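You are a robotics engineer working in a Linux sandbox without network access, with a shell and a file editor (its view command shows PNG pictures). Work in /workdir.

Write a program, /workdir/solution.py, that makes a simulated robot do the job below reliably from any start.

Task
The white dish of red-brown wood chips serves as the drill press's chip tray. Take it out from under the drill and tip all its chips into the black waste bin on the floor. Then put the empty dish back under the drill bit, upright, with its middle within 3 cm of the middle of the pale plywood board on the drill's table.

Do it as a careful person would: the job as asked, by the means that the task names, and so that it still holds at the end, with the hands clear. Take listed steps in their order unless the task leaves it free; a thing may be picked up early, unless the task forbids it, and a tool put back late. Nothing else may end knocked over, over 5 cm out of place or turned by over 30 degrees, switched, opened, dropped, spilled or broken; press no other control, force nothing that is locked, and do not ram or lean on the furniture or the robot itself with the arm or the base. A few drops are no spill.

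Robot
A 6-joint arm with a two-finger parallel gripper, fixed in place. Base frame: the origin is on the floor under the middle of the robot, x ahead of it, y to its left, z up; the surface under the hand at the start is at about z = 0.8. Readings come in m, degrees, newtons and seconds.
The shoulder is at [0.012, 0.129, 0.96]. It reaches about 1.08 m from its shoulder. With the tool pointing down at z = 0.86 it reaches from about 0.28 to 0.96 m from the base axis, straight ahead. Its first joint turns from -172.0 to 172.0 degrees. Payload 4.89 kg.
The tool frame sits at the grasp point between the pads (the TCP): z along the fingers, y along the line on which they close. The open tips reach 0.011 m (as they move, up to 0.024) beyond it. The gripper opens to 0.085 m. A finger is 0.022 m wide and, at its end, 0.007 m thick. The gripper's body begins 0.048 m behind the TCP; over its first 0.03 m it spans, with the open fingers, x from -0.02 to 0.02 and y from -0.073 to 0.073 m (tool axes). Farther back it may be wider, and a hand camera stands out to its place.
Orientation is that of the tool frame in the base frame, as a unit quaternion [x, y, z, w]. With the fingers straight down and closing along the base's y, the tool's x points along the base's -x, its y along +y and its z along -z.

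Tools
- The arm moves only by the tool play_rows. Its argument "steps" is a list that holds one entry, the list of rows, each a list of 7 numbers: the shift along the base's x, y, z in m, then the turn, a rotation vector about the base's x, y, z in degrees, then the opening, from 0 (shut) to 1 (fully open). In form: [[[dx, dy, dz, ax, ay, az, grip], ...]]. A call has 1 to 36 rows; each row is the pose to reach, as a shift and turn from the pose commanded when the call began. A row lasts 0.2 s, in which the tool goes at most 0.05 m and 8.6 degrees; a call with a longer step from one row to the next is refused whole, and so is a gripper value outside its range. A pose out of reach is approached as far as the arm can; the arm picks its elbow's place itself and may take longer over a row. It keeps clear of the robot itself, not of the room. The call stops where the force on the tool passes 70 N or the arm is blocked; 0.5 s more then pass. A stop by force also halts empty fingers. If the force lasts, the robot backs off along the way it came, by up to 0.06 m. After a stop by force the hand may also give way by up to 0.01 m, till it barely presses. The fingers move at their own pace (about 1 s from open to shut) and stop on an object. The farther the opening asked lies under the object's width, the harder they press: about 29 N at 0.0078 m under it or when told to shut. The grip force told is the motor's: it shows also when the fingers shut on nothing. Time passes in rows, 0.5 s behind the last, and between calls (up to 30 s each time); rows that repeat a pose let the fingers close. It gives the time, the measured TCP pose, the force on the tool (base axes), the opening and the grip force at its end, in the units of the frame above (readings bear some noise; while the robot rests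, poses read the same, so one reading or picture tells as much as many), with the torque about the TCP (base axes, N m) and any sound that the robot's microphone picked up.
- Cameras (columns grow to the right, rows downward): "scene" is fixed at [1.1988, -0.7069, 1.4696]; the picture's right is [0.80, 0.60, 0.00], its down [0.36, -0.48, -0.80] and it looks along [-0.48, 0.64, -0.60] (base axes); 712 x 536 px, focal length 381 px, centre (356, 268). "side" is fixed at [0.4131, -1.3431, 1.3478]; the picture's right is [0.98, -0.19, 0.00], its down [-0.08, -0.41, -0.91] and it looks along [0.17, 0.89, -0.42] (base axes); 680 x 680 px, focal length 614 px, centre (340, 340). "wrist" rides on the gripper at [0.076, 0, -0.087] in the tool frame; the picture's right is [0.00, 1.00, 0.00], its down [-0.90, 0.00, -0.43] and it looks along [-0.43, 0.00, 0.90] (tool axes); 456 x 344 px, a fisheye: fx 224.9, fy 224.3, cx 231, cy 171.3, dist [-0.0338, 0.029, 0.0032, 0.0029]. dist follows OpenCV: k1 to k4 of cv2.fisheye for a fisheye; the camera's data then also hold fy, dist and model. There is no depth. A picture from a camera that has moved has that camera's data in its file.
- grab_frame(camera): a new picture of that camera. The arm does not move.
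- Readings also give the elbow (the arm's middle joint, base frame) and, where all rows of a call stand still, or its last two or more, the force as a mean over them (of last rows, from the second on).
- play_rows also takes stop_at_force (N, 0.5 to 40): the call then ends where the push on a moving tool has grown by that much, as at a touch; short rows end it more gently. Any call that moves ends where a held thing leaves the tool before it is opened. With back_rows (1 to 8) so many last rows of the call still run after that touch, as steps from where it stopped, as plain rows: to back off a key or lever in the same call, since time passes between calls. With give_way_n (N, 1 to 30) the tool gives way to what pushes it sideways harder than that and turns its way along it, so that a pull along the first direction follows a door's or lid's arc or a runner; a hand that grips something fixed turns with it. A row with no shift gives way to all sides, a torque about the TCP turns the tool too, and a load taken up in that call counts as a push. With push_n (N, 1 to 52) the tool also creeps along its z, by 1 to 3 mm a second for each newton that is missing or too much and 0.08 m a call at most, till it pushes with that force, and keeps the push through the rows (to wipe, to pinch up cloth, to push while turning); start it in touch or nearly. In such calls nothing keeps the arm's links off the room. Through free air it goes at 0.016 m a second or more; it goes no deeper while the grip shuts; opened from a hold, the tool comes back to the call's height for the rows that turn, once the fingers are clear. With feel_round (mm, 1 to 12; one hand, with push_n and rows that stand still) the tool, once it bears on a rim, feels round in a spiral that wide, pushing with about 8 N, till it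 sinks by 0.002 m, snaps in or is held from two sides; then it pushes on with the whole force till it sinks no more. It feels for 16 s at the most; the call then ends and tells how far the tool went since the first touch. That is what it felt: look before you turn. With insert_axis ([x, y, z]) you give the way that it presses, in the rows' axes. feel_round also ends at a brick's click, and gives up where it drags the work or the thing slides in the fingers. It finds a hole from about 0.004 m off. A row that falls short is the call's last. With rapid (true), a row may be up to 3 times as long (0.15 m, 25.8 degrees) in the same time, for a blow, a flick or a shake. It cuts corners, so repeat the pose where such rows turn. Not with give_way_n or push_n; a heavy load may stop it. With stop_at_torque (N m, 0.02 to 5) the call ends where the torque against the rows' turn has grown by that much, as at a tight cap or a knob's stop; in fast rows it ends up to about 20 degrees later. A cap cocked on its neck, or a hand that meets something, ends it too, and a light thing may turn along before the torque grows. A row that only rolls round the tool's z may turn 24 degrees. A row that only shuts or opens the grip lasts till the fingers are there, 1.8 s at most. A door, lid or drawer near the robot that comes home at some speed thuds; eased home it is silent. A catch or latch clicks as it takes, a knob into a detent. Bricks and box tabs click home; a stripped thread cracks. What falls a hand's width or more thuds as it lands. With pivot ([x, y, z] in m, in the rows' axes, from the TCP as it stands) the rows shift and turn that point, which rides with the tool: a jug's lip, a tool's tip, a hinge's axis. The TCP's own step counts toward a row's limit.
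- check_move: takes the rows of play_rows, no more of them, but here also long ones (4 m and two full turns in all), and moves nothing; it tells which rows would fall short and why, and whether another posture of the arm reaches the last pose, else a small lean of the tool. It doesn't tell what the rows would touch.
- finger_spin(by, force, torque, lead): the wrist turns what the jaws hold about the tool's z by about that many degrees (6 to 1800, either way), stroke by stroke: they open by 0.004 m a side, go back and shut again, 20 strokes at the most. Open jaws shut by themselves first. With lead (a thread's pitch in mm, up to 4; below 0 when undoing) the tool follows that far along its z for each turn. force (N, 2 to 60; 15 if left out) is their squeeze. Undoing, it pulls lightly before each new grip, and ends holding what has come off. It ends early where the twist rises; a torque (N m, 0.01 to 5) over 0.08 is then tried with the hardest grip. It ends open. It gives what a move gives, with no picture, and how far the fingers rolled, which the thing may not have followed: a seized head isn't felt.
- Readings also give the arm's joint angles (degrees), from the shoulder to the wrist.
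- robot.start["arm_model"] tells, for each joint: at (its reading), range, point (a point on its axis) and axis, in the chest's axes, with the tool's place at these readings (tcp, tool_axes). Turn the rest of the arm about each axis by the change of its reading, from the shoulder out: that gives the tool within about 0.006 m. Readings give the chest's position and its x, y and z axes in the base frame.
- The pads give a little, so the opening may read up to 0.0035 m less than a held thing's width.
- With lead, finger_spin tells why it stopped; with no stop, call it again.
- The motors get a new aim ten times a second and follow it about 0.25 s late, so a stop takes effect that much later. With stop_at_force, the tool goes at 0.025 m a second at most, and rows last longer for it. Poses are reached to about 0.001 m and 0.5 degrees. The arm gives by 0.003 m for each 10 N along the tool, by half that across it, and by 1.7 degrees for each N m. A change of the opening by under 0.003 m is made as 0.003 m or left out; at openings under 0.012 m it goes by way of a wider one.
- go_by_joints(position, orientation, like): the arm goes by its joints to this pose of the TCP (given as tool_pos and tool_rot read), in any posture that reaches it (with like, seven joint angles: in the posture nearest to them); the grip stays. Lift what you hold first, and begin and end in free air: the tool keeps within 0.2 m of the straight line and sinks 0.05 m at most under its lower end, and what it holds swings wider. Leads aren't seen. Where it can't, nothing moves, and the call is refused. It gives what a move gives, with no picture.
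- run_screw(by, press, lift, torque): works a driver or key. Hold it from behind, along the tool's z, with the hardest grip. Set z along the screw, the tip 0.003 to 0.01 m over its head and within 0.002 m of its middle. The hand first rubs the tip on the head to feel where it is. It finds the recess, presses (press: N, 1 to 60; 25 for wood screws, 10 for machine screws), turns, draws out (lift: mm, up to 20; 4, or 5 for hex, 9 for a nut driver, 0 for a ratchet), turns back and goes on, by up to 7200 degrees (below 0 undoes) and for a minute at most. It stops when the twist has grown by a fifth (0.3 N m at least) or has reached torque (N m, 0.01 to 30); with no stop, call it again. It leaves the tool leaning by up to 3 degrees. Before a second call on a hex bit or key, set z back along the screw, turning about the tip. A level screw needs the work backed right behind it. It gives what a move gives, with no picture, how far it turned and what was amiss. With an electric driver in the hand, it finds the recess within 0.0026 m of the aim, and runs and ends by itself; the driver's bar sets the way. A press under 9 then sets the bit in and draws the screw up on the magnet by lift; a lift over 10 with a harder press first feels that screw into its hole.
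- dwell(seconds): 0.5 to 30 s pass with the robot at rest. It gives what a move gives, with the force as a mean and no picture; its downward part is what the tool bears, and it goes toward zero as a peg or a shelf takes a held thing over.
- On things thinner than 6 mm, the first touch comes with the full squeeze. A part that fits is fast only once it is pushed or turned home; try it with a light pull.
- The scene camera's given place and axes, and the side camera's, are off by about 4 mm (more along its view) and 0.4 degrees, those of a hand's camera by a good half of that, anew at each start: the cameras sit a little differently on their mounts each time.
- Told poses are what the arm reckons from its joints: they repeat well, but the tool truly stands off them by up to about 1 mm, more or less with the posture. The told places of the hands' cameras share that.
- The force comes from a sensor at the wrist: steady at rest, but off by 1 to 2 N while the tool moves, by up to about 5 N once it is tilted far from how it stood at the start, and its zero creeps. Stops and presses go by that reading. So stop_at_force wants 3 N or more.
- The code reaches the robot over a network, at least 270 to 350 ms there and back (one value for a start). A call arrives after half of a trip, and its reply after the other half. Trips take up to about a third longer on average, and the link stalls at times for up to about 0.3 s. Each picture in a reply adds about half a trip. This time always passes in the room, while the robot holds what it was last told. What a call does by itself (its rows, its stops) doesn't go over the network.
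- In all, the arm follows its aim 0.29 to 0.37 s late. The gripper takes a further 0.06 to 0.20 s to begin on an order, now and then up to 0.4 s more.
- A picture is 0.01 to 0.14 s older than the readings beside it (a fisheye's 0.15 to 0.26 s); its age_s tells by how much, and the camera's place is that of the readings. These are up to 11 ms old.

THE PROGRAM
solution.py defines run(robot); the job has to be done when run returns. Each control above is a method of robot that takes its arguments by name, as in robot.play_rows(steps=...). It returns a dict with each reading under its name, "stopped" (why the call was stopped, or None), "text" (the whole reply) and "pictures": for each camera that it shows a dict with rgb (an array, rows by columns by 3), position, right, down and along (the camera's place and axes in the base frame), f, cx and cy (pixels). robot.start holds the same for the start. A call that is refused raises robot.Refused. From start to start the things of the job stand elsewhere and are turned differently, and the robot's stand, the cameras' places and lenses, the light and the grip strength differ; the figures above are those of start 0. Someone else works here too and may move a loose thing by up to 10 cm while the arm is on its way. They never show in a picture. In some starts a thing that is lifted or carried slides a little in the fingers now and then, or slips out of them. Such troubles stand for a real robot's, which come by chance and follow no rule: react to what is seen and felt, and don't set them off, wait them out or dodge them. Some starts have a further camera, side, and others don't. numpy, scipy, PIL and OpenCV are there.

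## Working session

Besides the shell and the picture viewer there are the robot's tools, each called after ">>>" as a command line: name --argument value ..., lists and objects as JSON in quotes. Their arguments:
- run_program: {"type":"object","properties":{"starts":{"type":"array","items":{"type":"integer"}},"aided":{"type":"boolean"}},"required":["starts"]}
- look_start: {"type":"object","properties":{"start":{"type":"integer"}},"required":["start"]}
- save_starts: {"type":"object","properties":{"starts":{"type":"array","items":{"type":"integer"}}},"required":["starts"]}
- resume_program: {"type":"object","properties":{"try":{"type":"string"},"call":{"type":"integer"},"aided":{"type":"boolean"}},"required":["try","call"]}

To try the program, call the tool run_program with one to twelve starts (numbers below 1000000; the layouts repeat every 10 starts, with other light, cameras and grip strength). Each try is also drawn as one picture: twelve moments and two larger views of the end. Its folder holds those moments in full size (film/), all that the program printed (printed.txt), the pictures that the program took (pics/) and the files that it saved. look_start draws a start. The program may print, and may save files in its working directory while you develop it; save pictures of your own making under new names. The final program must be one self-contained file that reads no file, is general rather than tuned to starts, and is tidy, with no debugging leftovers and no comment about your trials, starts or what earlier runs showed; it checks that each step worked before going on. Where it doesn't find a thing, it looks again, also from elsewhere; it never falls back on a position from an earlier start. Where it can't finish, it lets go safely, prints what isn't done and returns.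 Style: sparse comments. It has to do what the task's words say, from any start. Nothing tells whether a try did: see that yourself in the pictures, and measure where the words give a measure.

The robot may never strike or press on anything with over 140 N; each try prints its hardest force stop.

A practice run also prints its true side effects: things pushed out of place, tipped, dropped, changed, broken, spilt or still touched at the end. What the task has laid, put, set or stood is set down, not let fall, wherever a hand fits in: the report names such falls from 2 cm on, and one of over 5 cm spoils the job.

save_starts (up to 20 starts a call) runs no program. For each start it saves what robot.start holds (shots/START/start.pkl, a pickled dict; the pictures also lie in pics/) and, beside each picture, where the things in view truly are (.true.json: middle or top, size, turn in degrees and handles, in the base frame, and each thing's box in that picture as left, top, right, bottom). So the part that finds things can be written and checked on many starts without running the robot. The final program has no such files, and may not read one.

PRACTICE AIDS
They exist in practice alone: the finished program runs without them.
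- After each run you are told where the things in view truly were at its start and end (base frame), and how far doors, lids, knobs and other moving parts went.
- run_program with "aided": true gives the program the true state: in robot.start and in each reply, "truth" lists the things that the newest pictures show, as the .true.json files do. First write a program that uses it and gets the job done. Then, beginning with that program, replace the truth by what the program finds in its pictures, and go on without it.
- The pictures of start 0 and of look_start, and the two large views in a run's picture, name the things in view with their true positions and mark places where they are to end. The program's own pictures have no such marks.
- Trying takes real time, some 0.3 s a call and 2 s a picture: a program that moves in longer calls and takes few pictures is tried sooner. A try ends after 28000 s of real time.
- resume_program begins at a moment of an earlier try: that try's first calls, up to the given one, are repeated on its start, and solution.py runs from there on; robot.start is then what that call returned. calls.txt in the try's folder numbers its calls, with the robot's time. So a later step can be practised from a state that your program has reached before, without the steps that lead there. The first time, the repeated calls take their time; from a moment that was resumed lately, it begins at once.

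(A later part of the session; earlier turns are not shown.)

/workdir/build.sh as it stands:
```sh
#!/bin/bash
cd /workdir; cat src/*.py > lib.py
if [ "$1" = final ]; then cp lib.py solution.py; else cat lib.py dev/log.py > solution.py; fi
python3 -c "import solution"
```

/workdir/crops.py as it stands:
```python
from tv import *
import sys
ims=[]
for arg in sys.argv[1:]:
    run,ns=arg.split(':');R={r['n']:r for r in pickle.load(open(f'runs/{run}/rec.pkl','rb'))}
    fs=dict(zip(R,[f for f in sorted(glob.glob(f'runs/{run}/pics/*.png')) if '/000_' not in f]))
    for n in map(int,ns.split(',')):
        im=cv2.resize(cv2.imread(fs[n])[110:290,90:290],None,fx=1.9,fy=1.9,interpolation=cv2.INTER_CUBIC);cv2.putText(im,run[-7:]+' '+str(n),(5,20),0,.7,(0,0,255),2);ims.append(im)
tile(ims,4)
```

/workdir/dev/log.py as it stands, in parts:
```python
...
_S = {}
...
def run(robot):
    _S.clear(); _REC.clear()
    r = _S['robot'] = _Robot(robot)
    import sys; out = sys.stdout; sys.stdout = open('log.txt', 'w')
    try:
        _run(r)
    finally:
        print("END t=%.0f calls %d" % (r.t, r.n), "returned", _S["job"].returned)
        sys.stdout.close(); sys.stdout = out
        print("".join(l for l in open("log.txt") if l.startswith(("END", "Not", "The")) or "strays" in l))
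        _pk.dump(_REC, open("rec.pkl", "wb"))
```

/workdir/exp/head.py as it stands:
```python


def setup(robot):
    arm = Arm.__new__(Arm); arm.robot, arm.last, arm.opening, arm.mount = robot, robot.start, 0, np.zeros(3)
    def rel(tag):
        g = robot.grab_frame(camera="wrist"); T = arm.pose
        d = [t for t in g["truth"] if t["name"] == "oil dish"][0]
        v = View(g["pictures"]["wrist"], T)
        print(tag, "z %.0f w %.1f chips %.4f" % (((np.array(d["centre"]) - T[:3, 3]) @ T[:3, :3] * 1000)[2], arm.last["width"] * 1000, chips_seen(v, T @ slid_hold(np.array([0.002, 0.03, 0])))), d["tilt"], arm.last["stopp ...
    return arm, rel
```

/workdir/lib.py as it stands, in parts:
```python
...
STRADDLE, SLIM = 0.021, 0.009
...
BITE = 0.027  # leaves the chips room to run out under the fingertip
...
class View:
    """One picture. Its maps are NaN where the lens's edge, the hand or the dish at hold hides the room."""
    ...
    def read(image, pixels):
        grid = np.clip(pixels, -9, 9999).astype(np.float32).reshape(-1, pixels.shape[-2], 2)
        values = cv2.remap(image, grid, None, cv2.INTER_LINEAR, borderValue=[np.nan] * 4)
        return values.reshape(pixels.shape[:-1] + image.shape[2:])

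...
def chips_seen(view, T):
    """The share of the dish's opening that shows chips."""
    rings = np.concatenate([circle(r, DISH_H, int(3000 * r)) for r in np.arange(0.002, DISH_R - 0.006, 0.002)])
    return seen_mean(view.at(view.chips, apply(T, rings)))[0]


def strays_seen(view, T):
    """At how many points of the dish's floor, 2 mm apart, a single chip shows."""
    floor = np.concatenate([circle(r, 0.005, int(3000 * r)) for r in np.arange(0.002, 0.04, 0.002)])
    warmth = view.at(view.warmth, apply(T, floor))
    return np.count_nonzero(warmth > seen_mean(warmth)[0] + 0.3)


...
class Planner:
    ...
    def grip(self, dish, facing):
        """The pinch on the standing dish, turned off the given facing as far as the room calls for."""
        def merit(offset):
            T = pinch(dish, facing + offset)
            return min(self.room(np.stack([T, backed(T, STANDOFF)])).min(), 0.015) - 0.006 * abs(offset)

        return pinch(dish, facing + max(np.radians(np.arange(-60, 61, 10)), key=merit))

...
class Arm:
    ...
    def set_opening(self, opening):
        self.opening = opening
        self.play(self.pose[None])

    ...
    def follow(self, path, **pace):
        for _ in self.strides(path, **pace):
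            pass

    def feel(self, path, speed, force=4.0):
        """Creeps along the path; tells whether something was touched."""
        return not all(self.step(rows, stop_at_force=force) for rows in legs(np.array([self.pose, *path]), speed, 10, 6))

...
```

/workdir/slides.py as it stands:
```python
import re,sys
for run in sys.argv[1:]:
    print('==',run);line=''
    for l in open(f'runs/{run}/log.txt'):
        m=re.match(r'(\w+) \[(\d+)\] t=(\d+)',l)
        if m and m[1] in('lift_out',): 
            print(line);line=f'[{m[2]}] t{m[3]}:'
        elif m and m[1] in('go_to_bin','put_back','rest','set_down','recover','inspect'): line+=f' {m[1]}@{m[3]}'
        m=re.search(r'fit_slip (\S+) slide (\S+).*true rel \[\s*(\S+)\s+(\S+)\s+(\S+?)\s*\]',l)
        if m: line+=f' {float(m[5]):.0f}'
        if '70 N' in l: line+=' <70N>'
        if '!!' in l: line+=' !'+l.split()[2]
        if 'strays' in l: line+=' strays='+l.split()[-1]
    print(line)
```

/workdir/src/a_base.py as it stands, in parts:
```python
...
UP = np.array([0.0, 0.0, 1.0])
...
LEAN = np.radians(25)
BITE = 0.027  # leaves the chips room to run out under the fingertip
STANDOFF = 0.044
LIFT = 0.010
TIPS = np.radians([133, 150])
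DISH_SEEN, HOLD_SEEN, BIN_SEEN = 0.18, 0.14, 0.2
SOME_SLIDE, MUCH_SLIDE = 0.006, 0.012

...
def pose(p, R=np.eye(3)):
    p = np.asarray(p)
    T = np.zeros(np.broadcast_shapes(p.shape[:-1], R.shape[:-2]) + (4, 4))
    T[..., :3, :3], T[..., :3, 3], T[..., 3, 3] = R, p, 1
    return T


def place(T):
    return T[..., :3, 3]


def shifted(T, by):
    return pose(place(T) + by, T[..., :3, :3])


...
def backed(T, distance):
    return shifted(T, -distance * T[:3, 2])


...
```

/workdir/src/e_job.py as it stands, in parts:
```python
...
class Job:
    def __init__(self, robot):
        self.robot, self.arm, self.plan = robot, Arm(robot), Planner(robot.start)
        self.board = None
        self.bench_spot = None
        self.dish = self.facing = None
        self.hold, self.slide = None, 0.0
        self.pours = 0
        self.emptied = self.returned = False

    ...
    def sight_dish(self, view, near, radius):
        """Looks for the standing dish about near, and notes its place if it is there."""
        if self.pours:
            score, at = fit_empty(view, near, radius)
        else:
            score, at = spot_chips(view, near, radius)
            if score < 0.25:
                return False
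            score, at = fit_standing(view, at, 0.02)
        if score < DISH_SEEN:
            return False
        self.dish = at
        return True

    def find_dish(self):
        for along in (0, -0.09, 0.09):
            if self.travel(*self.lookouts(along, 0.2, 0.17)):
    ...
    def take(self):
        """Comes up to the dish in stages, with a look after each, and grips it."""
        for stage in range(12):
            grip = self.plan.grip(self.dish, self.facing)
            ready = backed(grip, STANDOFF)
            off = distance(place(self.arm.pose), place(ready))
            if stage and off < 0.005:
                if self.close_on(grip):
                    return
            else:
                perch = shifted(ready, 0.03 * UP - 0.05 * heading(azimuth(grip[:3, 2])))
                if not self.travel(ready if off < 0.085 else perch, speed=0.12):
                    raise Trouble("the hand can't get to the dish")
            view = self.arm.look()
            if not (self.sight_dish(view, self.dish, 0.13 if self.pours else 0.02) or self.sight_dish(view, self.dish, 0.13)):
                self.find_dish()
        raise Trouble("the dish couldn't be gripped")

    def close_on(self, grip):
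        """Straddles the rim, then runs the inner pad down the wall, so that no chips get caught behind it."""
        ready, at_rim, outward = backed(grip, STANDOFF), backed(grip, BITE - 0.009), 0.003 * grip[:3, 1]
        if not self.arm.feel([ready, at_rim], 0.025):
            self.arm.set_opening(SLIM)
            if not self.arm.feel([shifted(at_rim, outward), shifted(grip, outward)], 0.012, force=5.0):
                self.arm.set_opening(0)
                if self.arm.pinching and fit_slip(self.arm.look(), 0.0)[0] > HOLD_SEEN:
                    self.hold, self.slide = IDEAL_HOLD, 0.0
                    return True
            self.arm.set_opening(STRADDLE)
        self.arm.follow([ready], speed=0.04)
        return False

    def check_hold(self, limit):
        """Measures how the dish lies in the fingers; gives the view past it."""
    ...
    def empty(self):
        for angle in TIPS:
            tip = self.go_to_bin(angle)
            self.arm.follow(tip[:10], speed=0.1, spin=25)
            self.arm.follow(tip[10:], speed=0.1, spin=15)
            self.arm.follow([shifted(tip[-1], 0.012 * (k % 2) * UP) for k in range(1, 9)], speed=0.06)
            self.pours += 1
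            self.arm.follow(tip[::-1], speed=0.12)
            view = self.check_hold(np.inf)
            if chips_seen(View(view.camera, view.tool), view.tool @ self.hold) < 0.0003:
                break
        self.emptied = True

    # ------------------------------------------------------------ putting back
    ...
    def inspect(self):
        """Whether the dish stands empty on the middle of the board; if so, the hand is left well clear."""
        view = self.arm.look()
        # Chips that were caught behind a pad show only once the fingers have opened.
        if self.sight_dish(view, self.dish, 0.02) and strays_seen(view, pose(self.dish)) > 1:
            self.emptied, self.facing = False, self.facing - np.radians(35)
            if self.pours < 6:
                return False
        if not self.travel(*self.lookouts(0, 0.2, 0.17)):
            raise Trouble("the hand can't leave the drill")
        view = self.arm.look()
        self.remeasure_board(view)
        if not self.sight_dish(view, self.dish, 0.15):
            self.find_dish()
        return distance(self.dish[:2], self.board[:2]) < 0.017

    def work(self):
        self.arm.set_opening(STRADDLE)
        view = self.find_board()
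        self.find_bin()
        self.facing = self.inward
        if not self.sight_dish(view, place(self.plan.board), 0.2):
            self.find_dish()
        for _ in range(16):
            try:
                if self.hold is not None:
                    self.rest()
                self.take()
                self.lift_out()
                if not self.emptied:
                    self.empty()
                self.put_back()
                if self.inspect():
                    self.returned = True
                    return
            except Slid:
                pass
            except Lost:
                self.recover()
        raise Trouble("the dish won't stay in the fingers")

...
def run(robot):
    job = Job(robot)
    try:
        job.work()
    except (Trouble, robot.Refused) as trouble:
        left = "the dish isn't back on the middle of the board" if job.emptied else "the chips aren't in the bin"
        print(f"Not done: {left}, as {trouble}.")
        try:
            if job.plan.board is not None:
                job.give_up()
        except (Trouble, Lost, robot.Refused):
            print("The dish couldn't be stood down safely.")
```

>>> resume_program --try "010_start6" --call 76 --aided true

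```text
start 6: the program ran to its end; ended at 208 s after 13 calls; force stops 0; side effects: oil dish is still touched; picture: runs/015_start6/film.png
truly, at the start (base frame, m): oil dish middle [0.702, 0.475, 0.999], turned -84.0 degrees; waste bin middle [0.61, -0.323, 0.175], turned -5.0 degrees; plywood backer board top [0.655, 0.514, 0.982], turned -45.0 degrees
truly, at the end (base frame, m): oil dish middle [0.633, -0.261, 0.516], turned 124.0 degrees; waste bin middle [0.61, -0.323, 0.175], turned -5.0 degrees; plywood backer board top [0.654, 0.513, 0.982], turned -45.0 degrees
0.002991434237627355
start z 31 w 5.9 chips 0.0148 2 None 172.5
tipped z 31 w 5.9 chips 0.0206 134 None 178.4
level z 32 w 5.9 chips 0.0112 2 None 184.2
tipped z 31 w 5.6 chips 0.0144 134 None 189.8
level z 32 w 5.6 chips 0.0082 3 None 195.6
tipped z 31 w 5.6 chips 0.0122 134 None 201.5
level z 32 w 5.6 chips 0.0093 3 None 207.2
```

```bash
cd /workdir && python3 - <<'EOF'
import re
def sub(path, old, new):
    s=open(path).read(); assert s.count(old)==1,(path,old,s.count(old)); open(path,'w').write(s.replace(old,new))
A,E='src/a_base.py','src/e_job.py'
sub(A,"""BITE = 0.027  # leaves the chips room to run out under the fingertip
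STANDOFF = 0.044
LIFT = 0.010
""","""BITE, STANDOFF, LIFT = 0.031, 0.048, 0.010
""")
sub(A,"DISH_SEEN, HOLD_SEEN, BIN_SEEN = 0.18, 0.14, 0.2\n","DISH_SEEN, HOLD_SEEN, BIN_SEEN, CHIP_SEEN = 0.18, 0.14, 0.2, 0.0003\n")
sub(E,"""            if not (self.sight_dish(view, self.dish, 0.13 if self.pours else 0.02) or self.sight_dish(view, self.dish, 0.13)):
""","""            radii = [0.13] if self.pours else [0.02, 0.13]
            if not any(self.sight_dish(view, self.dish, radius) for radius in radii):
""")
sub(E,"""            if not self.arm.feel([shifted(at_rim, outward), shifted(grip, outward)], 0.012, force=5.0):
                self.arm.set_opening(0)
""","""            if self.arm.feel([shifted(at_rim, outward), shifted(grip, outward)], 0.012, force=5.0):
                self.arm.follow([backed(self.arm.pose, 0.0015)], speed=0.02)
            if (place(grip) - place(self.arm.pose)) @ grip[:3, 2] < 0.005:
                self.arm.set_opening(0)
""")
sub(E,"""            self.arm.follow(tip[:10], speed=0.1, spin=25)
            self.arm.follow(tip[10:], speed=0.1, spin=15)
            self.arm.follow([shifted(tip[-1], 0.012 * (k % 2) * UP) for k in range(1, 9)], speed=0.06)
            self.pours += 1
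            self.arm.follow(tip[::-1], speed=0.12)
            view = self.check_hold(np.inf)
            if chips_seen(View(view.camera, view.tool), view.tool @ self.hold) < 0.0003:
                break
        self.emptied = True
""","""            if self.pours:
                # The last few chips cling to the wall if they get time to settle on it.
                self.arm.follow(tip, spin=40, speed=0.2, seconds=6.0)
            else:
                self.arm.follow(tip[:10], speed=0.1, spin=25)
                self.arm.follow(tip[10:], speed=0.1, spin=15)
            self.arm.follow([shifted(tip[-1], 0.012 * (k % 2) * UP) for k in range(1, 9)], speed=0.06)
            self.pours += 1
            self.arm.follow(tip[::-1], speed=0.12)
            view = self.check_hold(np.inf)
            if chips_seen(View(view.camera, view.tool), view.tool @ self.hold) < CHIP_SEEN:
                break
        self.emptied = True
""")
sub(E,"""        if self.sight_dish(view, self.dish, 0.02) and strays_seen(view, pose(self.dish)) > 1:
            self.emptied, self.facing = False, self.facing - np.radians(35)
            if self.pours < 6:
                return False
""","""        if self.sight_dish(view, self.dish, 0.02):
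            standing = pose(self.dish)
            self.specks = strays_seen(view, standing) > 1 or chips_seen(view, standing) > CHIP_SEEN
        if self.specks and self.pours < 5:
            self.emptied, self.facing = False, self.facing - np.radians(35)
            return False
""")
sub(E,"self.emptied = self.returned = False","self.emptied = self.specks = False")
sub(E,"""                if self.inspect():
                    self.returned = True
                    return
""","""                if self.inspect():
                    return
""")
sub(E,"for _ in range(16):\n            try","for _ in range(30):\n            try")
sub(E,"""        job.work()
    except""","""        job.work()
        if job.specks:
            print("Not done: a few chips still cling to the dish.")
    except""")
sub('dev/log.py',', "returned", _S["job"].returned)',')')
EOF
./build.sh
```

```text
(no output)
```

>>> run_program --starts '[10,12,14,15,18]' --aided true

```text
start 10: the program ran to its end; ended at 200 s after 88 calls; force stops 0; side effects: none; picture: runs/016_start10/film.png
truly, at the start (base frame, m): oil dish middle [0.564, 0.591, 0.999], turned -45.0 degrees; waste bin middle [0.758, -0.217, 0.175], turned -62.0 degrees; plywood backer board top [0.619, 0.478, 0.982], turned -45.0 degrees; drill press switch middle [0.572, 0.441, 1.332], turned to -25.0 degrees (shut -25.0, open 25.0); drill quill middle [0.636, 0.495, 1.289], slid to 0.0 (shut 0.0, open 0.06); drill chuck middle [0.636, 0.495, 1.181], turned to 0.0 degrees (shut 0.0, open 360.0); quill lock lever middle [0.575, 0.541, 1.28], turned to 70.0 degrees (shut 0.0, open 70.0); feed handle middle [0.747, 0.456, 1.327], turned to 0.0 degrees (shut 0.0, open 170.0)
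truly, at the end (base frame, m): oil dish middle [0.629, 0.484, 0.999], turned -9.0 degrees; waste bin middle [0.758, -0.217, 0.175], turned -62.0 degrees; plywood backer board top [0.624, 0.48, 0.982], turned -45.0 degrees; drill chuck middle [0.636, 0.495, 1.181], turned to 0.0 degrees (shut 0.0, open 360.0); drill press switch middle [0.572, 0.441, 1.332], turned to -25.0 degrees (shut -25.0, open 25.0); quill lock lever middle [0.575, 0.541, 1.28], turned to 70.0 degrees (shut 0.0, open 70.0); drill quill middle [0.636, 0.495, 1.289], slid to 0.0 (shut 0.0, open 0.06); plywood board middle [0.625, 0.479, 0.978], turned -45.0 degrees; grip mat middle [0.637, 0.474, 0.972], its own corners [[0.398, 0.525, 0.972], [0.682, 0.242, 0.972], [0.838, 0.38, 0.972], [0.609, 0.736, 0.972]], 100% lying open; drill press table middle [0.637, 0.487, 0.954], slid to 0.0 (shut 0.0, open 0.04); feed handle middle [0.747, 0.456, 1.327], turned to 0.0 degrees (shut 0.0, open 170.0)
truly, parts that move: drill press switch turns from -25 (shut) to 25 (open) degrees: -25 at the start, -25 to -25 on the way, -25 at the end; drill quill slides from 0 (shut) to 60 (open) mm: 0 at the start, 0 to 0 on the way, 0 at the end; drill chuck turns from 0 (shut) to 360 (open) degrees: 0 at the start, 0 to 0 on the way, 0 at the end; quill lock lever turns from 0 (shut) to 70 (open) degrees: 70 at the start, 70 to 70 on the way, 70 at the end; feed handle turns from 0 (shut) to 170 (open) degrees: 0 at the start, 0 to 0 on the way, 0 at the end; drill press table slides from 0 (shut) to 40 (open) mm: 0 at the start, 0 to 0 on the way, 0 at the end; table crank turns from 0 (shut) to 1800 (open) degrees: 0 at the start, 0 to 0.1 on the way, 0.1 at the end; support roller turns from 0 (shut) to 360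 (open) degrees: -0 at the start, -0 to -0 on the way, -0 at the end
   [48] strays_seen 22
   [86] strays_seen 0
END t=199 calls 88

start 12: the program ran to its end; ended at 335 s after 143 calls; force stops 0; side effects: none; picture: runs/016_start12/film.png
truly, at the start (base frame, m): oil dish middle [0.768, 0.447, 0.999], turned 52.0 degrees; waste bin middle [0.81, -0.182, 0.175], turned -146.0 degrees; plywood backer board top [0.726, 0.513, 0.982], turned -45.0 degrees
truly, at the end (base frame, m): oil dish middle [0.732, 0.52, 0.999], turned 117.0 degrees; waste bin middle [0.81, -0.182, 0.175], turned -146.0 degrees; plywood backer board top [0.727, 0.514, 0.982], turned -45.0 degrees; drill chuck middle [0.742, 0.53, 1.181], turned to 0.0 degrees (shut 0.0, open 360.0); drill press switch middle [0.679, 0.476, 1.332], turned to -25.0 degrees (shut -25.0, open 25.0); quill lock lever middle [0.681, 0.576, 1.28], turned to 70.0 degrees (shut 0.0, open 70.0); drill quill middle [0.742, 0.53, 1.289], slid to 0.0 (shut 0.0, open 0.06); plywood board middle [0.728, 0.513, 0.978], turned -45.0 degrees; grip mat middle [0.743, 0.509, 0.972], its own corners [[0.504, 0.56, 0.972], [0.787, 0.277, 0.972], [0.943, 0.415, 0.972], [0.714, 0.771, 0.972]], 100% lying open; drill press table middle [0.743, 0.522, 0.954], slid to 0.0 (shut 0.0, open 0.04); feed handle middle [0.853, 0.491, 1.327], turned to 0.0 degrees (shut 0.0, open 170.0)
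truly, parts that move: drill press switch turns from -25 (shut) to 25 (open) degrees: -25 at the start, -25 to -25 on the way, -25 at the end; quill lock lever turns from 0 (shut) to 70 (open) degrees: 70 at the start, 70 to 70 on the way, 70 at the end; drill chuck turns from 0 (shut) to 360 (open) degrees: 0 at the start, 0 to 0 on the way, 0 at the end; drill quill slides from 0 (shut) to 60 (open) mm: 0 at the start, 0 to 0 on the way, 0 at the end; feed handle turns from 0 (shut) to 170 (open) degrees: 0 at the start, 0 to 0 on the way, 0 at the end; drill press table slides from 0 (shut) to 40 (open) mm: 0 at the start, 0 to 0 on the way, 0 at the end; support roller turns from 0 (shut) to 360 (open) degrees: -0 at the start, -0 to -0 on the way, -0 at the end; table crank turns from 0 (shut) to 1800 (open) degrees: 0 at the start, 0 to 0.1 on the way, 0.1 at the end
   [56] strays_seen 49
   [101] strays_seen 11
   [141] strays_seen 0
END t=334 calls 143

start 14: the program ran to its end; ended at 345 s after 152 calls; force stops 0; side effects: none; picture: runs/016_start14/film.png
truly, at the start (base frame, m): oil dish middle [0.615, 0.442, 0.999], turned 133.0 degrees; waste bin middle [0.621, -0.387, 0.175], turned 123.0 degrees; plywood backer board top [0.62, 0.478, 0.982], turned -45.0 degrees; drill press switch middle [0.572, 0.441, 1.332], turned to -25.0 degrees (shut -25.0, open 25.0)
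truly, at the end (base frame, m): oil dish middle [0.622, 0.477, 0.999], turned -156.0 degrees; waste bin middle [0.621, -0.387, 0.175], turned 123.0 degrees; plywood backer board top [0.621, 0.478, 0.982], turned -45.0 degrees; drill chuck middle [0.636, 0.495, 1.181], turned to 0.0 degrees (shut 0.0, open 360.0); drill press switch middle [0.572, 0.441, 1.332], turned to -25.0 degrees (shut -25.0, open 25.0); quill lock lever middle [0.575, 0.54, 1.28], turned to 70.0 degrees (shut 0.0, open 70.0); drill quill middle [0.636, 0.495, 1.289], slid to 0.0 (shut 0.0, open 0.06); plywood board middle [0.622, 0.477, 0.978], turned -45.0 degrees; grip mat middle [0.637, 0.474, 0.972], its own corners [[0.398, 0.525, 0.972], [0.681, 0.241, 0.972], [0.837, 0.38, 0.972], [0.608, 0.735, 0.972]], 100% lying open; drill press table middle [0.637, 0.487, 0.954], slid to 0.0 (shut 0.0, open 0.04); feed handle middle [0.747, 0.455, 1.327], turned to 0.0 degrees (shut 0.0, open 170.0)
truly, parts that move: drill press switch turns from -25 (shut) to 25 (open) degrees: -25 at the start, -25 to -25 on the way, -25 at the end; quill lock lever turns from 0 (shut) to 70 (open) degrees: 70 at the start, 70 to 70 on the way, 70 at the end; drill chuck turns from 0 (shut) to 360 (open) degrees: 0 at the start, 0 to 0 on the way, 0 at the end; drill quill slides from 0 (shut) to 60 (open) mm: 0 at the start, 0 to 0 on the way, 0 at the end; feed handle turns from 0 (shut) to 170 (open) degrees: 0 at the start, 0 to 0 on the way, 0 at the end; drill press table slides from 0 (shut) to 40 (open) mm: 0 at the start, 0 to 0 on the way, 0 at the end; support roller turns from 0 (shut) to 360 (open) degrees: -0 at the start, -0 to -0 on the way, -0 at the end; table crank turns from 0 (shut) to 1800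 (open) degrees: 0 at the start, 0 to 0.1 on the way, 0.1 at the end
   [58] strays_seen 36
   [106] strays_seen 0
   [150] strays_seen 0
END t=345 calls 152

start 15: the program ran to its end; ended at 354 s after 157 calls; force stops 0; side effects: none; picture: runs/016_start15/film.png
truly, at the start (base frame, m): oil dish middle [0.644, 0.639, 0.999], turned 64.0 degrees; waste bin middle [0.762, -0.106, 0.175], turned -102.0 degrees; plywood backer board top [0.69, 0.549, 0.982], turned -45.0 degrees; drill press switch middle [0.643, 0.512, 1.332], turned to -25.0 degrees (shut -25.0, open 25.0); quill lock lever middle [0.645, 0.611, 1.28], turned to 70.0 degrees (shut 0.0, open 70.0)
truly, at the end (base frame, m): oil dish middle [0.699, 0.556, 0.999], turned 135.0 degrees; waste bin middle [0.762, -0.106, 0.175], turned -102.0 degrees; plywood backer board top [0.696, 0.553, 0.982], turned -45.0 degrees; drill chuck middle [0.707, 0.566, 1.181], turned to 0.0 degrees (shut 0.0, open 360.0); drill press switch middle [0.643, 0.512, 1.332], turned to -25.0 degrees (shut -25.0, open 25.0); quill lock lever middle [0.645, 0.611, 1.28], turned to 70.0 degrees (shut 0.0, open 70.0); drill quill middle [0.707, 0.566, 1.289], slid to 0.0 (shut 0.0, open 0.06); plywood board middle [0.697, 0.552, 0.977], turned -45.0 degrees; grip mat middle [0.708, 0.545, 0.972], its own corners [[0.469, 0.596, 0.972], [0.753, 0.313, 0.972], [0.909, 0.451, 0.972], [0.68, 0.807, 0.972]], 100% lying open; drill press table middle [0.708, 0.558, 0.954], slid to 0.0 (shut 0.0, open 0.04); feed handle middle [0.817, 0.526, 1.327], turned to 0.0 degrees (shut 0.0, open 170.0)
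truly, parts that move: drill press switch turns from -25 (shut) to 25 (open) degrees: -25 at the start, -25 to -25 on the way, -25 at the end; quill lock lever turns from 0 (shut) to 70 (open) degrees: 70 at the start, 70 to 70 on the way, 70 at the end; drill quill slides from 0 (shut) to 60 (open) mm: 0 at the start, 0 to 0 on the way, 0 at the end; drill chuck turns from 0 (shut) to 360 (open) degrees: 0 at the start, 0 to 0 on the way, 0 at the end; feed handle turns from 0 (shut) to 170 (open) degrees: 0 at the start, 0 to 0 on the way, 0 at the end; drill press table slides from 0 (shut) to 40 (open) mm: 0 at the start, 0 to 0 on the way, 0 at the end; table crank turns from 0 (shut) to 1800 (open) degrees: 0 at the start, 0 to 0.1 on the way, 0.1 at the end; support roller turns from 0 (shut) to 360 (open) degrees: -0 at the start, -0 to -0 on the way, -0 at the end
   [53] strays_seen 14
   [100] strays_seen 3
   [155] strays_seen 0
END t=353 calls 157

start 18: the program ran to its end; ended at 389 s after 186 calls; force stops 0; side effects: none; picture: runs/016_start18/film.png
truly, at the start (base frame, m): oil dish middle [0.473, 0.692, 0.999], turned -81.0 degrees; waste bin middle [0.834, -0.124, 0.175], turned -118.0 degrees; plywood backer board top [0.478, 0.69, 0.982], turned -45.0 degrees
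truly, at the end (base frame, m): oil dish middle [0.374, 0.366, 0.817], turned 122.0 degrees; waste bin middle [0.834, -0.124, 0.175], turned -118.0 degrees; plywood backer board top [0.478, 0.691, 0.982], turned -45.0 degrees; drill press switch middle [0.431, 0.653, 1.332], turned to -25.0 degrees (shut -25.0, open 25.0); quill lock lever middle [0.433, 0.753, 1.28], turned to 70.0 degrees (shut 0.0, open 70.0); drill chuck middle [0.495, 0.707, 1.181], turned to 0.0 degrees (shut 0.0, open 360.0); drill quill middle [0.495, 0.707, 1.289], slid to 0.0 (shut 0.0, open 0.06); plywood board middle [0.479, 0.69, 0.978], turned -45.0 degrees; feed handle middle [0.605, 0.668, 1.327], turned to 0.0 degrees (shut 0.0, open 170.0); grip mat middle [0.495, 0.686, 0.972], its own corners [[0.256, 0.737, 0.972], [0.539, 0.454, 0.972], [0.695, 0.592, 0.972], [0.466, 0.948, 0.972]], 100% lying open; drill press table middle [0.495, 0.699, 0.954], slid to 0.0 (shut 0.0, open 0.04)
truly, parts that move: drill press switch turns from -25 (shut) to 25 (open) degrees: -25 at the start, -25 to -25 on the way, -25 at the end; drill chuck turns from 0 (shut) to 360 (open) degrees: 0 at the start, 0 to 0 on the way, 0 at the end; quill lock lever turns from 0 (shut) to 70 (open) degrees: 70 at the start, 70 to 70 on the way, 70 at the end; drill quill slides from 0 (shut) to 60 (open) mm: 0 at the start, 0 to 0 on the way, 0 at the end; feed handle turns from 0 (shut) to 170 (open) degrees: 0 at the start, 0 to 0 on the way, 0 at the end; drill press table slides from 0 (shut) to 40 (open) mm: 0 at the start, 0 to 0 on the way, 0 at the end; table crank turns from 0 (shut) to 1800 (open) degrees: 0 at the start, 0 to 0.1 on the way, 0.1 at the end; support roller turns from 0 (shut) to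 360 (open) degrees: -0 at the start, -0 to -0 on the way, -0 at the end
   [61] strays_seen 20
Not done: the chips aren't in the bin, as the dish couldn't be gripped.
END t=389 calls 186
```

```bash
cd /workdir; python3 slides.py 016_start10 016_start12 016_start14 016_start15 016_start18; grep -h "chips_seen" runs/016_start1[245]/log.txt | tr '\n' ' '; echo; sed -n '/strays/,$p' runs/016_start18/log.txt | cut -c1-200 | head -120
```

```text
== 016_start10
 28
[17] t32: 28 29 go_to_bin@41 29 29 29 29 28 put_back@80 29 28 28 29 set_down@102 inspect@109 strays=22 28
[56] t125: 27 28 go_to_bin@134 28 28 28 28 28 put_back@167 27 27 28 28 set_down@188 inspect@196 strays=0
== 016_start12
 29
[16] t29: 29 28 go_to_bin@36 28 29 28 29 28 go_to_bin@79 28 29 put_back@103 28 28 28 29 set_down@124 inspect@131 strays=49 29
[63] t146: 30 30 go_to_bin@154 30 30 29 29 29 go_to_bin@189 29 29 put_back@213 29 29 29 30 set_down@234 inspect@242 strays=11 29
[108] t256: 30 29 go_to_bin@264 29 29 29 28 29 put_back@300 28 28 28 28 29 set_down@324 inspect@331 strays=0
== 016_start14
 29
[16] t29: 29 29 go_to_bin@36 29 29 29 30 30 30 go_to_bin@78 31 31 put_back@102 31 30 30 30 30 set_down@126 inspect@133 strays=36 30
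[65] t148: 30 29 go_to_bin@156 29 30 30 29 30 30 go_to_bin@192 29 30 put_back@216 30 29 28 29 30 set_down@240 inspect@247 strays=0 30
[114] t263: 31 30 go_to_bin@271 30 31 31 31 31 30 put_back@306 30 31 30 30 30 31 set_down@334 inspect@342 strays=0
== 016_start15
 29
[16] t29: 29 30 go_to_bin@38 30 30 29 30 30 30 put_back@80 29 29 29 28 30 29 set_down@108 inspect@116 strays=14 29
[61] t132: 29 28 go_to_bin@141 28 28 28 28 28 go_to_bin@174 28 28 28 put_back@200 29 28 28 29 set_down@221 inspect@228 strays=3 28
[108] t246: 29 28 go_to_bin@255 29 33 33 33 37 put_back@287 37 !Slid rest@291 37 set_down@296 28
[139] t317: 28 put_back@322 30 32 37 37 set_down@343 inspect@350 strays=0
== 016_start18
 28
[16] t29: 27 28 go_to_bin@37 28 28 28 27 27 26 26 26 put_back@88 27 27 28 28 28 27 27 27 set_down@126 inspect@134 strays=20 28
[68] t149: 30 32 go_to_bin@157 43 !Slid rest@161 42 set_down@166 28
[87] t188: 28 28 go_to_bin@195 29 30 34 !Slid rest@207 46 set_down@213 27
[110] t233: 31 go_to_bin@237 32 !Slid rest@242 33 set_down@246 !Trouble
   [36] chips_seen 0.0050    [43] chips_seen 0.0047    [81] chips_seen 0.0151    [88] chips_seen 0.0016    [126] chips_seen 0.0000    [141] chips_seen 0.0000    [36] chips_seen 0.0159    [43] chips_seen 0.0000    [84] chips_seen 0.0211    [91] chips_seen 0.0068    [106] chips_seen 0.0041    [133] chips_seen 0.0000    [150] chips_seen 0.0000    [36] chips_seen 0.0000    [78] chips_seen 0.0047    [87] chips_seen 0.0047    [125] chips_seen 0.0000    [155] chips_seen 0.0000 
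   [61] strays_seen 20
take [61] t=134 [0.435 0.646 1.049]
   [63] fit_standing 0.51 [0.4855 0.6907 0.9818] err [ 0.5 -1.3]
close_on [63] t=138 [0.422 0.68  1.053]
   [68] fit_slip 0.32 slide 1.5 [1.5 0. ] est rel [  0.  -36.7  29.2] w 0.006 true rel [  0.3 -36.6  28. ] tilt 0 foot 0.982 at [0.44 0.68 1.01]
lift_out [68] t=149 [0.439 0.683 1.009]
   [71] fit_slip 0.27 slide -0.0 [ 0.  -2.2] est rel [ -0.6 -36.3  28.6] w 0.006 true rel [  0.6 -37.3  30.1] tilt 2 foot 0.988 at [0.4  0.65 1.02]
   [73] fit_slip 0.29 slide 3.6 [ 0.  -1.3] est rel [ -0.4 -36.3  32.3] w 0.0052 true rel [ -0.1 -35.9  32.5] tilt 2 foot 1.025 at [0.35 0.6  1.06]
empty [73] t=157 [0.351 0.598 1.058]
go_to_bin [73] t=157 [0.351 0.598 1.058]
   pour [0.22 0.  ] [150. -40.] way 1.23
   [75] fit_slip 0.46 slide 16.0 [-0.2  0. ] est rel [  0.  -36.3  44.8] w 0.0047 true rel [ -0.1 -35.6  42.9] tilt 2 foot 1.047 at [0.48 0.44 1.09]
   !! go_to_bin Slid 
rest [75] t=161 [0.478 0.441 1.089]
   [77] fit_slip 0.43 slide 15.7 [0. 0.] est rel [  0.  -36.3  44.3] w 0.0047 true rel [  0.3 -35.9  42.4] tilt 1 foot 1.003 at [0.48 0.58 1.04]
set_down [77] t=166 [0.476 0.582 1.044]
   [78] stopped in row 18: the force on the tool changed by as much as was asked; the commanded po [0.1, -0.2, 2.5] 0.0044 []
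take [80] t=175 [0.463 0.579 1.053]
   [82] fit_standing 0.45 [0.5271 0.5947 0.9818] err [ 1.1 -1.3]
close_on [82] t=177 [0.463 0.579 1.053]
   [87] fit_slip 0.28 slide 2.4 [1.1 0.2] est rel [  0.1 -36.6  30.4] w 0.006 true rel [  0.2 -36.8  28. ] tilt 0 foot 0.982 at [0.48 0.58 1.01]
lift_out [87] t=188 [0.481 0.583 1.009]
   [90] fit_slip 0.32 slide 2.8 [2.2 0.5] est rel [  0.1 -36.9  30.1] w 0.006 true rel [  1.  -36.1  27.9] tilt 0 foot 0.992 at [0.47 0.57 1.02]
   [92] fit_slip 0.39 slide 2.7 [2.  0.2] est rel [  0.1 -36.9  30.1] w 0.006 true rel [  0.7 -36.4  28. ] tilt 0 foot 1.032 at [0.42 0.52 1.06]
empty [92] t=195 [0.42  0.523 1.059]
go_to_bin [92] t=195 [0.42  0.523 1.059]
   pour [0.22 0.  ] [160. -40.] way 1.08
   [94] fit_slip 0.42 slide 2.0 [0. 0.] est rel [  0.  -36.3  30.7] w 0.006 true rel [  0.  -36.6  29.1] tilt 2 foot 1.028 at [0.45 0.35 1.06]
   [96] fit_slip 0.38 slide 2.0 [ 0.  -0.2] est rel [ -0.1 -36.3  30.7] w 0.006 true rel [ -0.2 -36.2  29.7] tilt 2 foot 0.945 at [0.53 0.26 0.98]
   [98] fit_slip 0.42 slide 7.6 [-0.5 -0.5] est rel [ -0.1 -36.2  36.6] w 0.0052 true rel [ -0.4 -36.1  34.5] tilt 2 foot 0.829 at [0.65 0.18 0.86]
   !! go_to_bin Slid 
rest [98] t=207 [0.647 0.175 0.865]
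   [100] fit_slip 0.53 slide 20.1 [ 0.  -0.1] est rel [ -0.  -36.3  48.7] w 0.0044 true rel [ -0.7 -35.4  46.2] tilt 1 foot 0.81 at [0.38 0.4  0.85]
set_down [100] t=213 [0.38  0.403 0.854]
   [101] stopped in row 13: the force on the tool changed by as much as was asked; the commanded po [1.0, -0.3, 1.4] 0.0044 []
take [103] t=221 [0.387 0.415 0.868]
   [105] fit_standing 0.68 [0.3576 0.3602 0.7998] err [-0.4  2.2]
close_on [105] t=222 [0.387 0.415 0.871]
   [110] fit_slip 0.49 slide -0.4 [ 0.4 -1.1] est rel [ -0.3 -36.4  28. ] w 0.006 true rel [ -0.9 -36.1  27.2] tilt 0 foot 0.8 at [0.38 0.4  0.83]
lift_out [110] t=233 [0.379 0.403 0.827]
   [113] fit_slip 0.44 slide 5.2 [ 0.  -2.3] est rel [ -0.7 -36.3  33.9] w 0.0052 true rel [ -0.7 -35.7  31.4] tilt 1 foot 0.845 at [0.38 0.4  0.88]
empty [113] t=237 [0.379 0.403 0.877]
go_to_bin [113] t=237 [0.379 0.403 0.877]
   pour [0.22 0.  ] [150. -40.] way 0.94
   [115] fit_slip 0.46 slide 7.0 [ 0.2 -1.1] est rel [ -0.3 -36.4  35.6] w 0.0052 true rel [ -0.4 -35.6  32.5] tilt 1 foot 0.898 at [0.48 0.2  0.93]
   !! go_to_bin Slid 
rest [115] t=242 [0.485 0.202 0.931]
   [117] fit_slip 0.48 slide 7.2 [ 0.2 -0.6] est rel [ -0.2 -36.4  35.8] w 0.0052 true rel [ -0.4 -35.6  32.8] tilt 2 foot 0.821 at [0.4  0.38 0.85]
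set_down [117] t=246 [0.401 0.382 0.854]
   [118] stopped in row 19: the force on the tool changed by as much as was asked; the commanded po [0.7, -0.1, -0.2] 0.0052 []
take [120] t=255 [0.417 0.39  0.868]
   [122] fit_standing 0.68 [0.3599 0.3631 0.7998] err [-1.1  2.1]
close_on [122] t=257 [0.416 0.391 0.871]
   [125] stopped in row 7: the force on the tool changed by as much as was asked; the commanded pos [0.0, 0.0, 0.2] 0.0099 []
   [129] fit_standing 0.65 [0.3617 0.3641 0.7998] err [-0.3  2.1]
close_on [129] t=270 [0.417 0.393 0.87 ]
   [132] stopped in row 7: the force on the tool changed by as much as was asked; the commanded pos [0.2, -0.4, -0.1] 0.0099 []
   [136] fit_standing 0.65 [0.3637 0.3649 0.7998] err [-0.3  1.9]
close_on [136] t=283 [0.419 0.395 0.871]
   [139] stopped in row 8: the force on the tool changed by as much as was asked; the commanded pos [0.3, 0.2, 0.2] 0.0099 []
   [143] fit_standing 0.66 [0.3657 0.3661 0.7998] err [-0.3  2.1]
close_on [143] t=296 [0.422 0.396 0.87 ]
   [146] stopped in row 7: the force on the tool changed by as much as was asked; the commanded pos [-0.1, 0.0, 0.3] 0.0099 []
   [150] fit_standing 0.66 [0.3669 0.3671 0.7998] err [-0.1  2.1]
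   [152] fit_standing 0.69 [0.3667 0.3666 0.7998] err [-0.3  1.6]
close_on [152] t=314 [0.392 0.428 0.871]
   [155] stopped in row 8: the force on the tool changed by as much as was asked; the commanded pos [0.5, -0.7, 0.8] 0.0099 []
   [159] fit_standing 0.68 [0.3672 0.3694 0.7998] err [-0.8  1.4]
   [161] fit_standing 0.84 [0.3692 0.3686 0.7998] err [1.2 0.6]
   [163] fit_standing 0.64 [0.3692 0.3689 0.7998] err [1.2 0.9]
close_on [163] t=336 [0.429 0.344 0.871]
   [166] stopped in row 10: the force on the tool changed by as much as was asked; the commanded po [-0.3, 0.3, -1.0] 0.0099 []
   [170] fit_standing 0.64 [0.3712 0.3681 0.7998] err [1.2 1.1]
close_on [170] t=350 [0.429 0.344 0.871]
   [173] stopped in row 7: the force on the tool changed by as much as was asked; the commanded pos [-0.5, 0.4, -0.6] 0.0099 []
   [177] fit_standing 0.64 [0.3732 0.3674 0.7998] err [1.2 1.4]
close_on [177] t=363 [0.432 0.344 0.871]
   [180] stopped in row 6: the force on the tool changed by as much as was asked; the commanded pos [-0.3, 0.8, -0.8] 0.0099 []
   [184] fit_standing 0.62 [0.3752 0.3671 0.7998] err [1.2 1.1]
   !! take Trouble the dish couldn't be gripped
Not done: the chips aren't in the bin, as the dish couldn't be gripped.
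give_up [184] t=376 [0.434 0.343 0.871]
END t=389 calls 186
```

```bash
cd /workdir && python3 crops.py 016_start18:61,63,105,110,122,129,136,152,163,184 016_start15:125,155; sed -n 100,130p runs/016_start18/calls.txt | cut -c1-250
```

```text
100 213.0 s grab_frame
101 216.8 s play_rows
102 218.4 s play_rows
103 220.7 s play_rows
104 222.1 s play_rows
105 222.4 s grab_frame
106 225.9 s play_rows
107 227.5 s play_rows
108 231.5 s play_rows
109 233.1 s play_rows
110 233.4 s grab_frame
111 235.3 s play_rows
112 237.4 s play_rows
113 237.7 s grab_frame
114 241.5 s play_rows
115 241.8 s grab_frame
116 245.6 s play_rows
117 245.9 s grab_frame
118 250.9 s play_rows
119 252.6 s play_rows
120 255.4 s play_rows
121 256.8 s play_rows
122 257.1 s grab_frame
123 260.6 s play_rows
124 262.2 s play_rows
125 264.6 s play_rows
126 266.0 s play_rows
127 267.6 s play_rows
128 269.8 s play_rows
129 270.2 s grab_frame
130 273.9 s play_rows
```

View /workdir/pics/z.png

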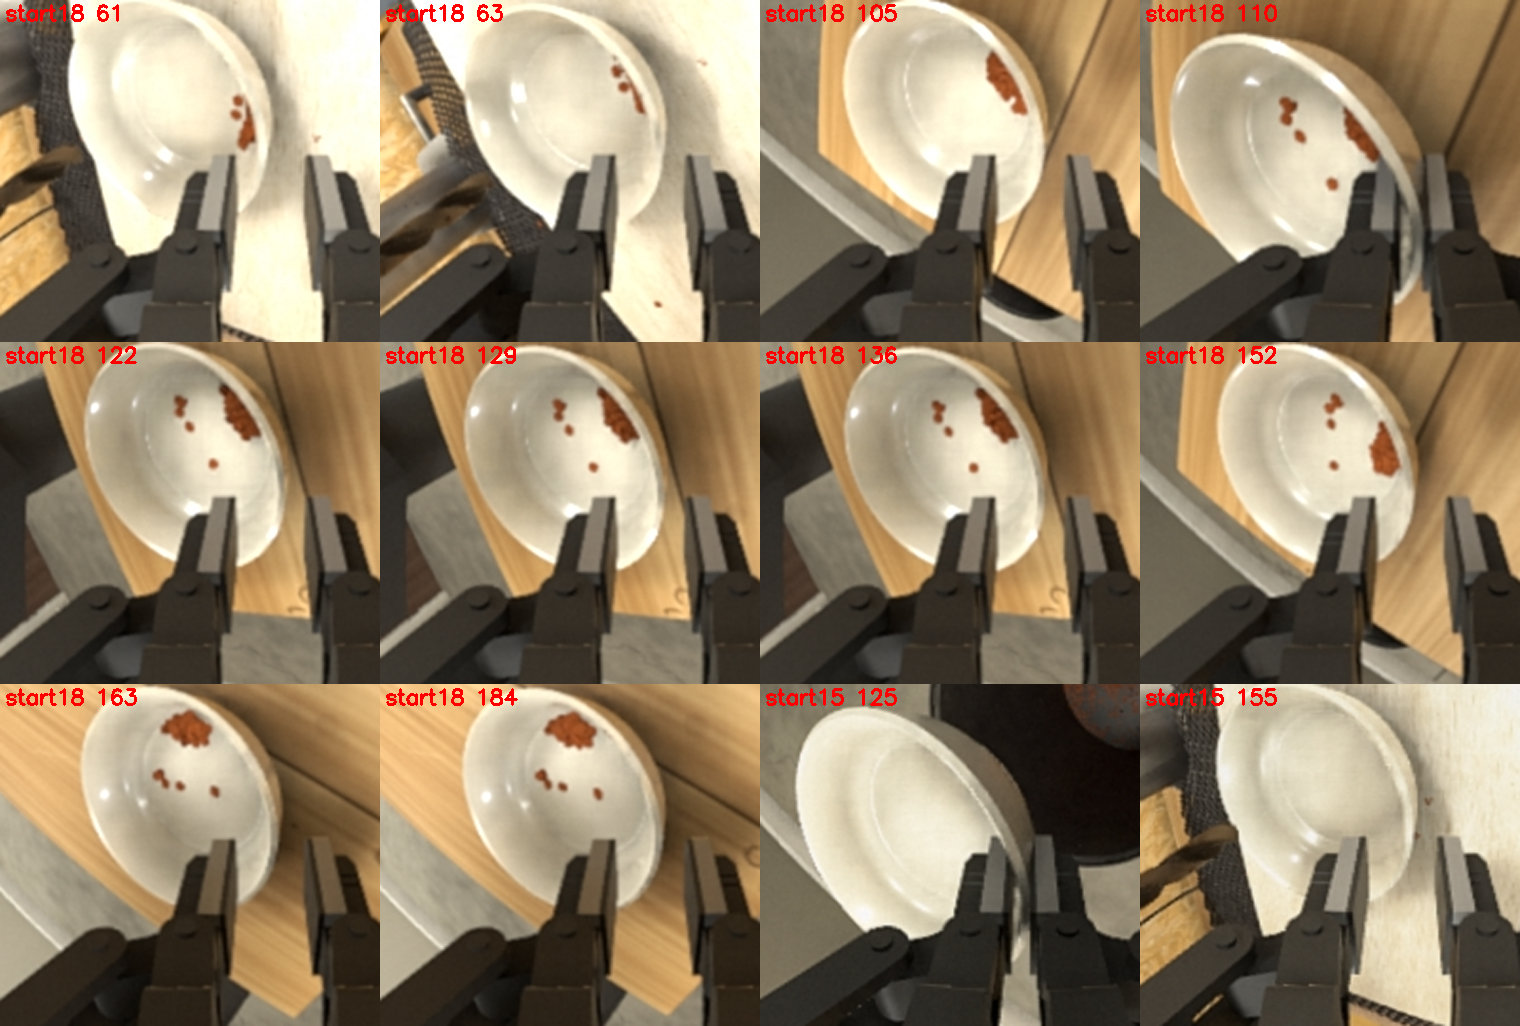

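```bash
cd /workdir && cat > exp/close.py <<'EOF'


def run(robot):
    arm, rel = setup(robot)
    ready = arm.pose; grip = backed(ready, -STANDOFF); at_rim = backed(grip, BITE - 0.009)
    def rel(tag):
        g = robot.grab_frame(camera="wrist"); T = arm.pose
        d = [t for t in g["truth"] if t["name"] == "oil dish"][0]
        print(tag, "tool", ((place(T) - place(grip)) @ grip[:3, :3] * 1000).round(1), "dish", ((np.array(d["centre"]) - T[:3, 3]) @ T[:3, :3] * 1000).round(1), d["tilt"], (np.array(arm.last["contact_force"]) @ T[:3, :3]).round(1), arm.last["width"], (arm.last["stopped"] or "")[:30])
    arm.opening = STRADDLE
    rel("ready")
    arm.feel([ready, at_rim], 0.025); rel("rim")
    arm.set_opening(SLIM); rel("slim")
    outward = 0.003 * grip[:3, 1]
    arm.follow([shifted(at_rim, outward)], speed=0.012); rel("out")
    for d in (0.018, 0.014, 0.011, 0.008, 0.005, 0.002, 0):
        arm.feel([shifted(backed(grip, d), outward)], 0.012, force=5.0); rel(str(d))
EOF
cat lib.py exp/head.py exp/close.py > solution.py
```

```text
(no output)
```

>>> resume_program --try "016_start18" --call 122 --aided true

```text
start 18: the program ran to its end; ended at 280 s after 21 calls; force stops 0; side effects: none; picture: runs/017_start18/film.png
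truly, at the start (base frame, m): oil dish middle [0.473, 0.692, 0.999], turned -81.0 degrees; waste bin middle [0.834, -0.124, 0.175], turned -118.0 degrees; plywood backer board top [0.478, 0.69, 0.982], turned -45.0 degrees
truly, at the end (base frame, m): oil dish middle [0.361, 0.361, 0.817], turned 118.0 degrees; waste bin middle [0.834, -0.124, 0.175], turned -118.0 degrees; plywood backer board top [0.478, 0.691, 0.982], turned -45.0 degrees; plywood board middle [0.479, 0.69, 0.978], turned -45.0 degrees; drill press table middle [0.495, 0.699, 0.954], slid to 0.0 (shut 0.0, open 0.04); grip mat middle [0.495, 0.686, 0.972], its own corners [[0.256, 0.737, 0.972], [0.539, 0.454, 0.972], [0.695, 0.592, 0.972], [0.466, 0.948, 0.972]], 100% lying open; support roller middle [0.752, 0.42, 0.962], turned to -0.0 degrees (shut 0.0, open 360.0)
truly, parts that move: drill press switch turns from -25 (shut) to 25 (open) degrees: -25 at the start, -25 to -25 on the way, -25 at the end; drill chuck turns from 0 (shut) to 360 (open) degrees: 0 at the start, 0 to 0 on the way, 0 at the end; quill lock lever turns from 0 (shut) to 70 (open) degrees: 70 at the start, 70 to 70 on the way, 70 at the end; drill quill slides from 0 (shut) to 60 (open) mm: 0 at the start, 0 to 0 on the way, 0 at the end; feed handle turns from 0 (shut) to 170 (open) degrees: 0 at the start, 0 to 0 on the way, 0 at the end; drill press table slides from 0 (shut) to 40 (open) mm: 0 at the start, 0 to 0 on the way, 0 at the end; table crank turns from 0 (shut) to 1800 (open) degrees: 0 at the start, 0 to 0.1 on the way, 0.1 at the end; support roller turns from 0 (shut) to 360 (open) degrees: -0 at the start, -0 to -0 on the way, -0 at the end
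ready tool [ -0.   0. -48.] dish [ -1.3 -33.6  75.5] 0 [-0.5  0.6  0.3] 0.0208 
rim tool [  0.3   0.3 -21.7] dish [ -1.5 -33.9  49.2] 0 [-0.2  0.5 -0.9] 0.0208 
slim tool [  0.4   0.2 -21.7] dish [ -1.2 -33.8  49.2] 0 [ 0.   0.2 -0.4] 0.0099 
out tool [  0.1   2.6 -21.9] dish [ -1.3 -36.2  49.4] 0 [-0.1  0.3 -0.7] 0.0099 
0.018 tool [  0.    4.  -18.3] dish [ -1.2 -37.6  45.7] 0 [ 0.  -0.2  0. ] 0.0099 
0.014 tool [ -0.2   2.7 -13.4] dish [ -1.  -36.3  40.8] 0 [-0.  -0.  -0.8] 0.0099 
0.011 tool [  0.3   2.5 -10.9] dish [ -1.5 -36.2  38.3] 0 [-0.4  0.3 -0.8] 0.0099 
0.008 tool [-0.   2.7 -8. ] dish [ -1.2 -36.3  35.4] 0 [-0.4  0.2 -0.2] 0.0099 
0.005 tool [-0.3  4.1 -5.6] dish [ -1.4 -37.7  33.1] 0 [ 0.2  0.3 -0.7] 0.0099 
0.002 tool [-0.1  2.5 -1.6] dish [ -1.1 -35.9  29.4] 0 [-0.   0.2 -0.6] 0.0099 
0 tool [-0.4  3.2 -0.2] dish [ -0.8 -36.9  27.5] 0 [-0.4 -0.2 -0.5] 0.0099
```

```bash
cd /workdir && cat > exp/close.py <<'EOF'


def run(robot):
    arm, rel = setup(robot)
    ready = arm.pose; grip = backed(ready, -STANDOFF); at_rim = backed(grip, BITE - 0.009)
    def rel(tag):
        g = robot.grab_frame(camera="wrist"); T = arm.pose
        d = [t for t in g["truth"] if t["name"] == "oil dish"][0]
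        print(tag, "tool", ((place(T) - place(grip)) @ grip[:3, :3] * 1000).round(1), "dish", ((np.array(d["centre"]) - T[:3, 3]) @ T[:3, :3] * 1000).round(1), d["tilt"], (np.array(arm.last["contact_force"]) @ T[:3, :3]).round(1), arm.last["width"], (arm.last["stopped"] or "")[:230])
    arm.opening = STRADDLE
    rel("ready")
    for k in range(4):
        arm.feel([ready, at_rim], 0.025); rel("rim")
        arm.set_opening(SLIM)
        outward = 0.003 * grip[:3, 1]
        arm.feel([shifted(at_rim, outward), shifted(grip, outward)], 0.012, force=5.0); rel("down")
        arm.set_opening(STRADDLE)
        arm.follow([ready], speed=0.04); rel("ready")
EOF
cat lib.py exp/head.py exp/close.py > solution.py
```

```text
(no output)
```

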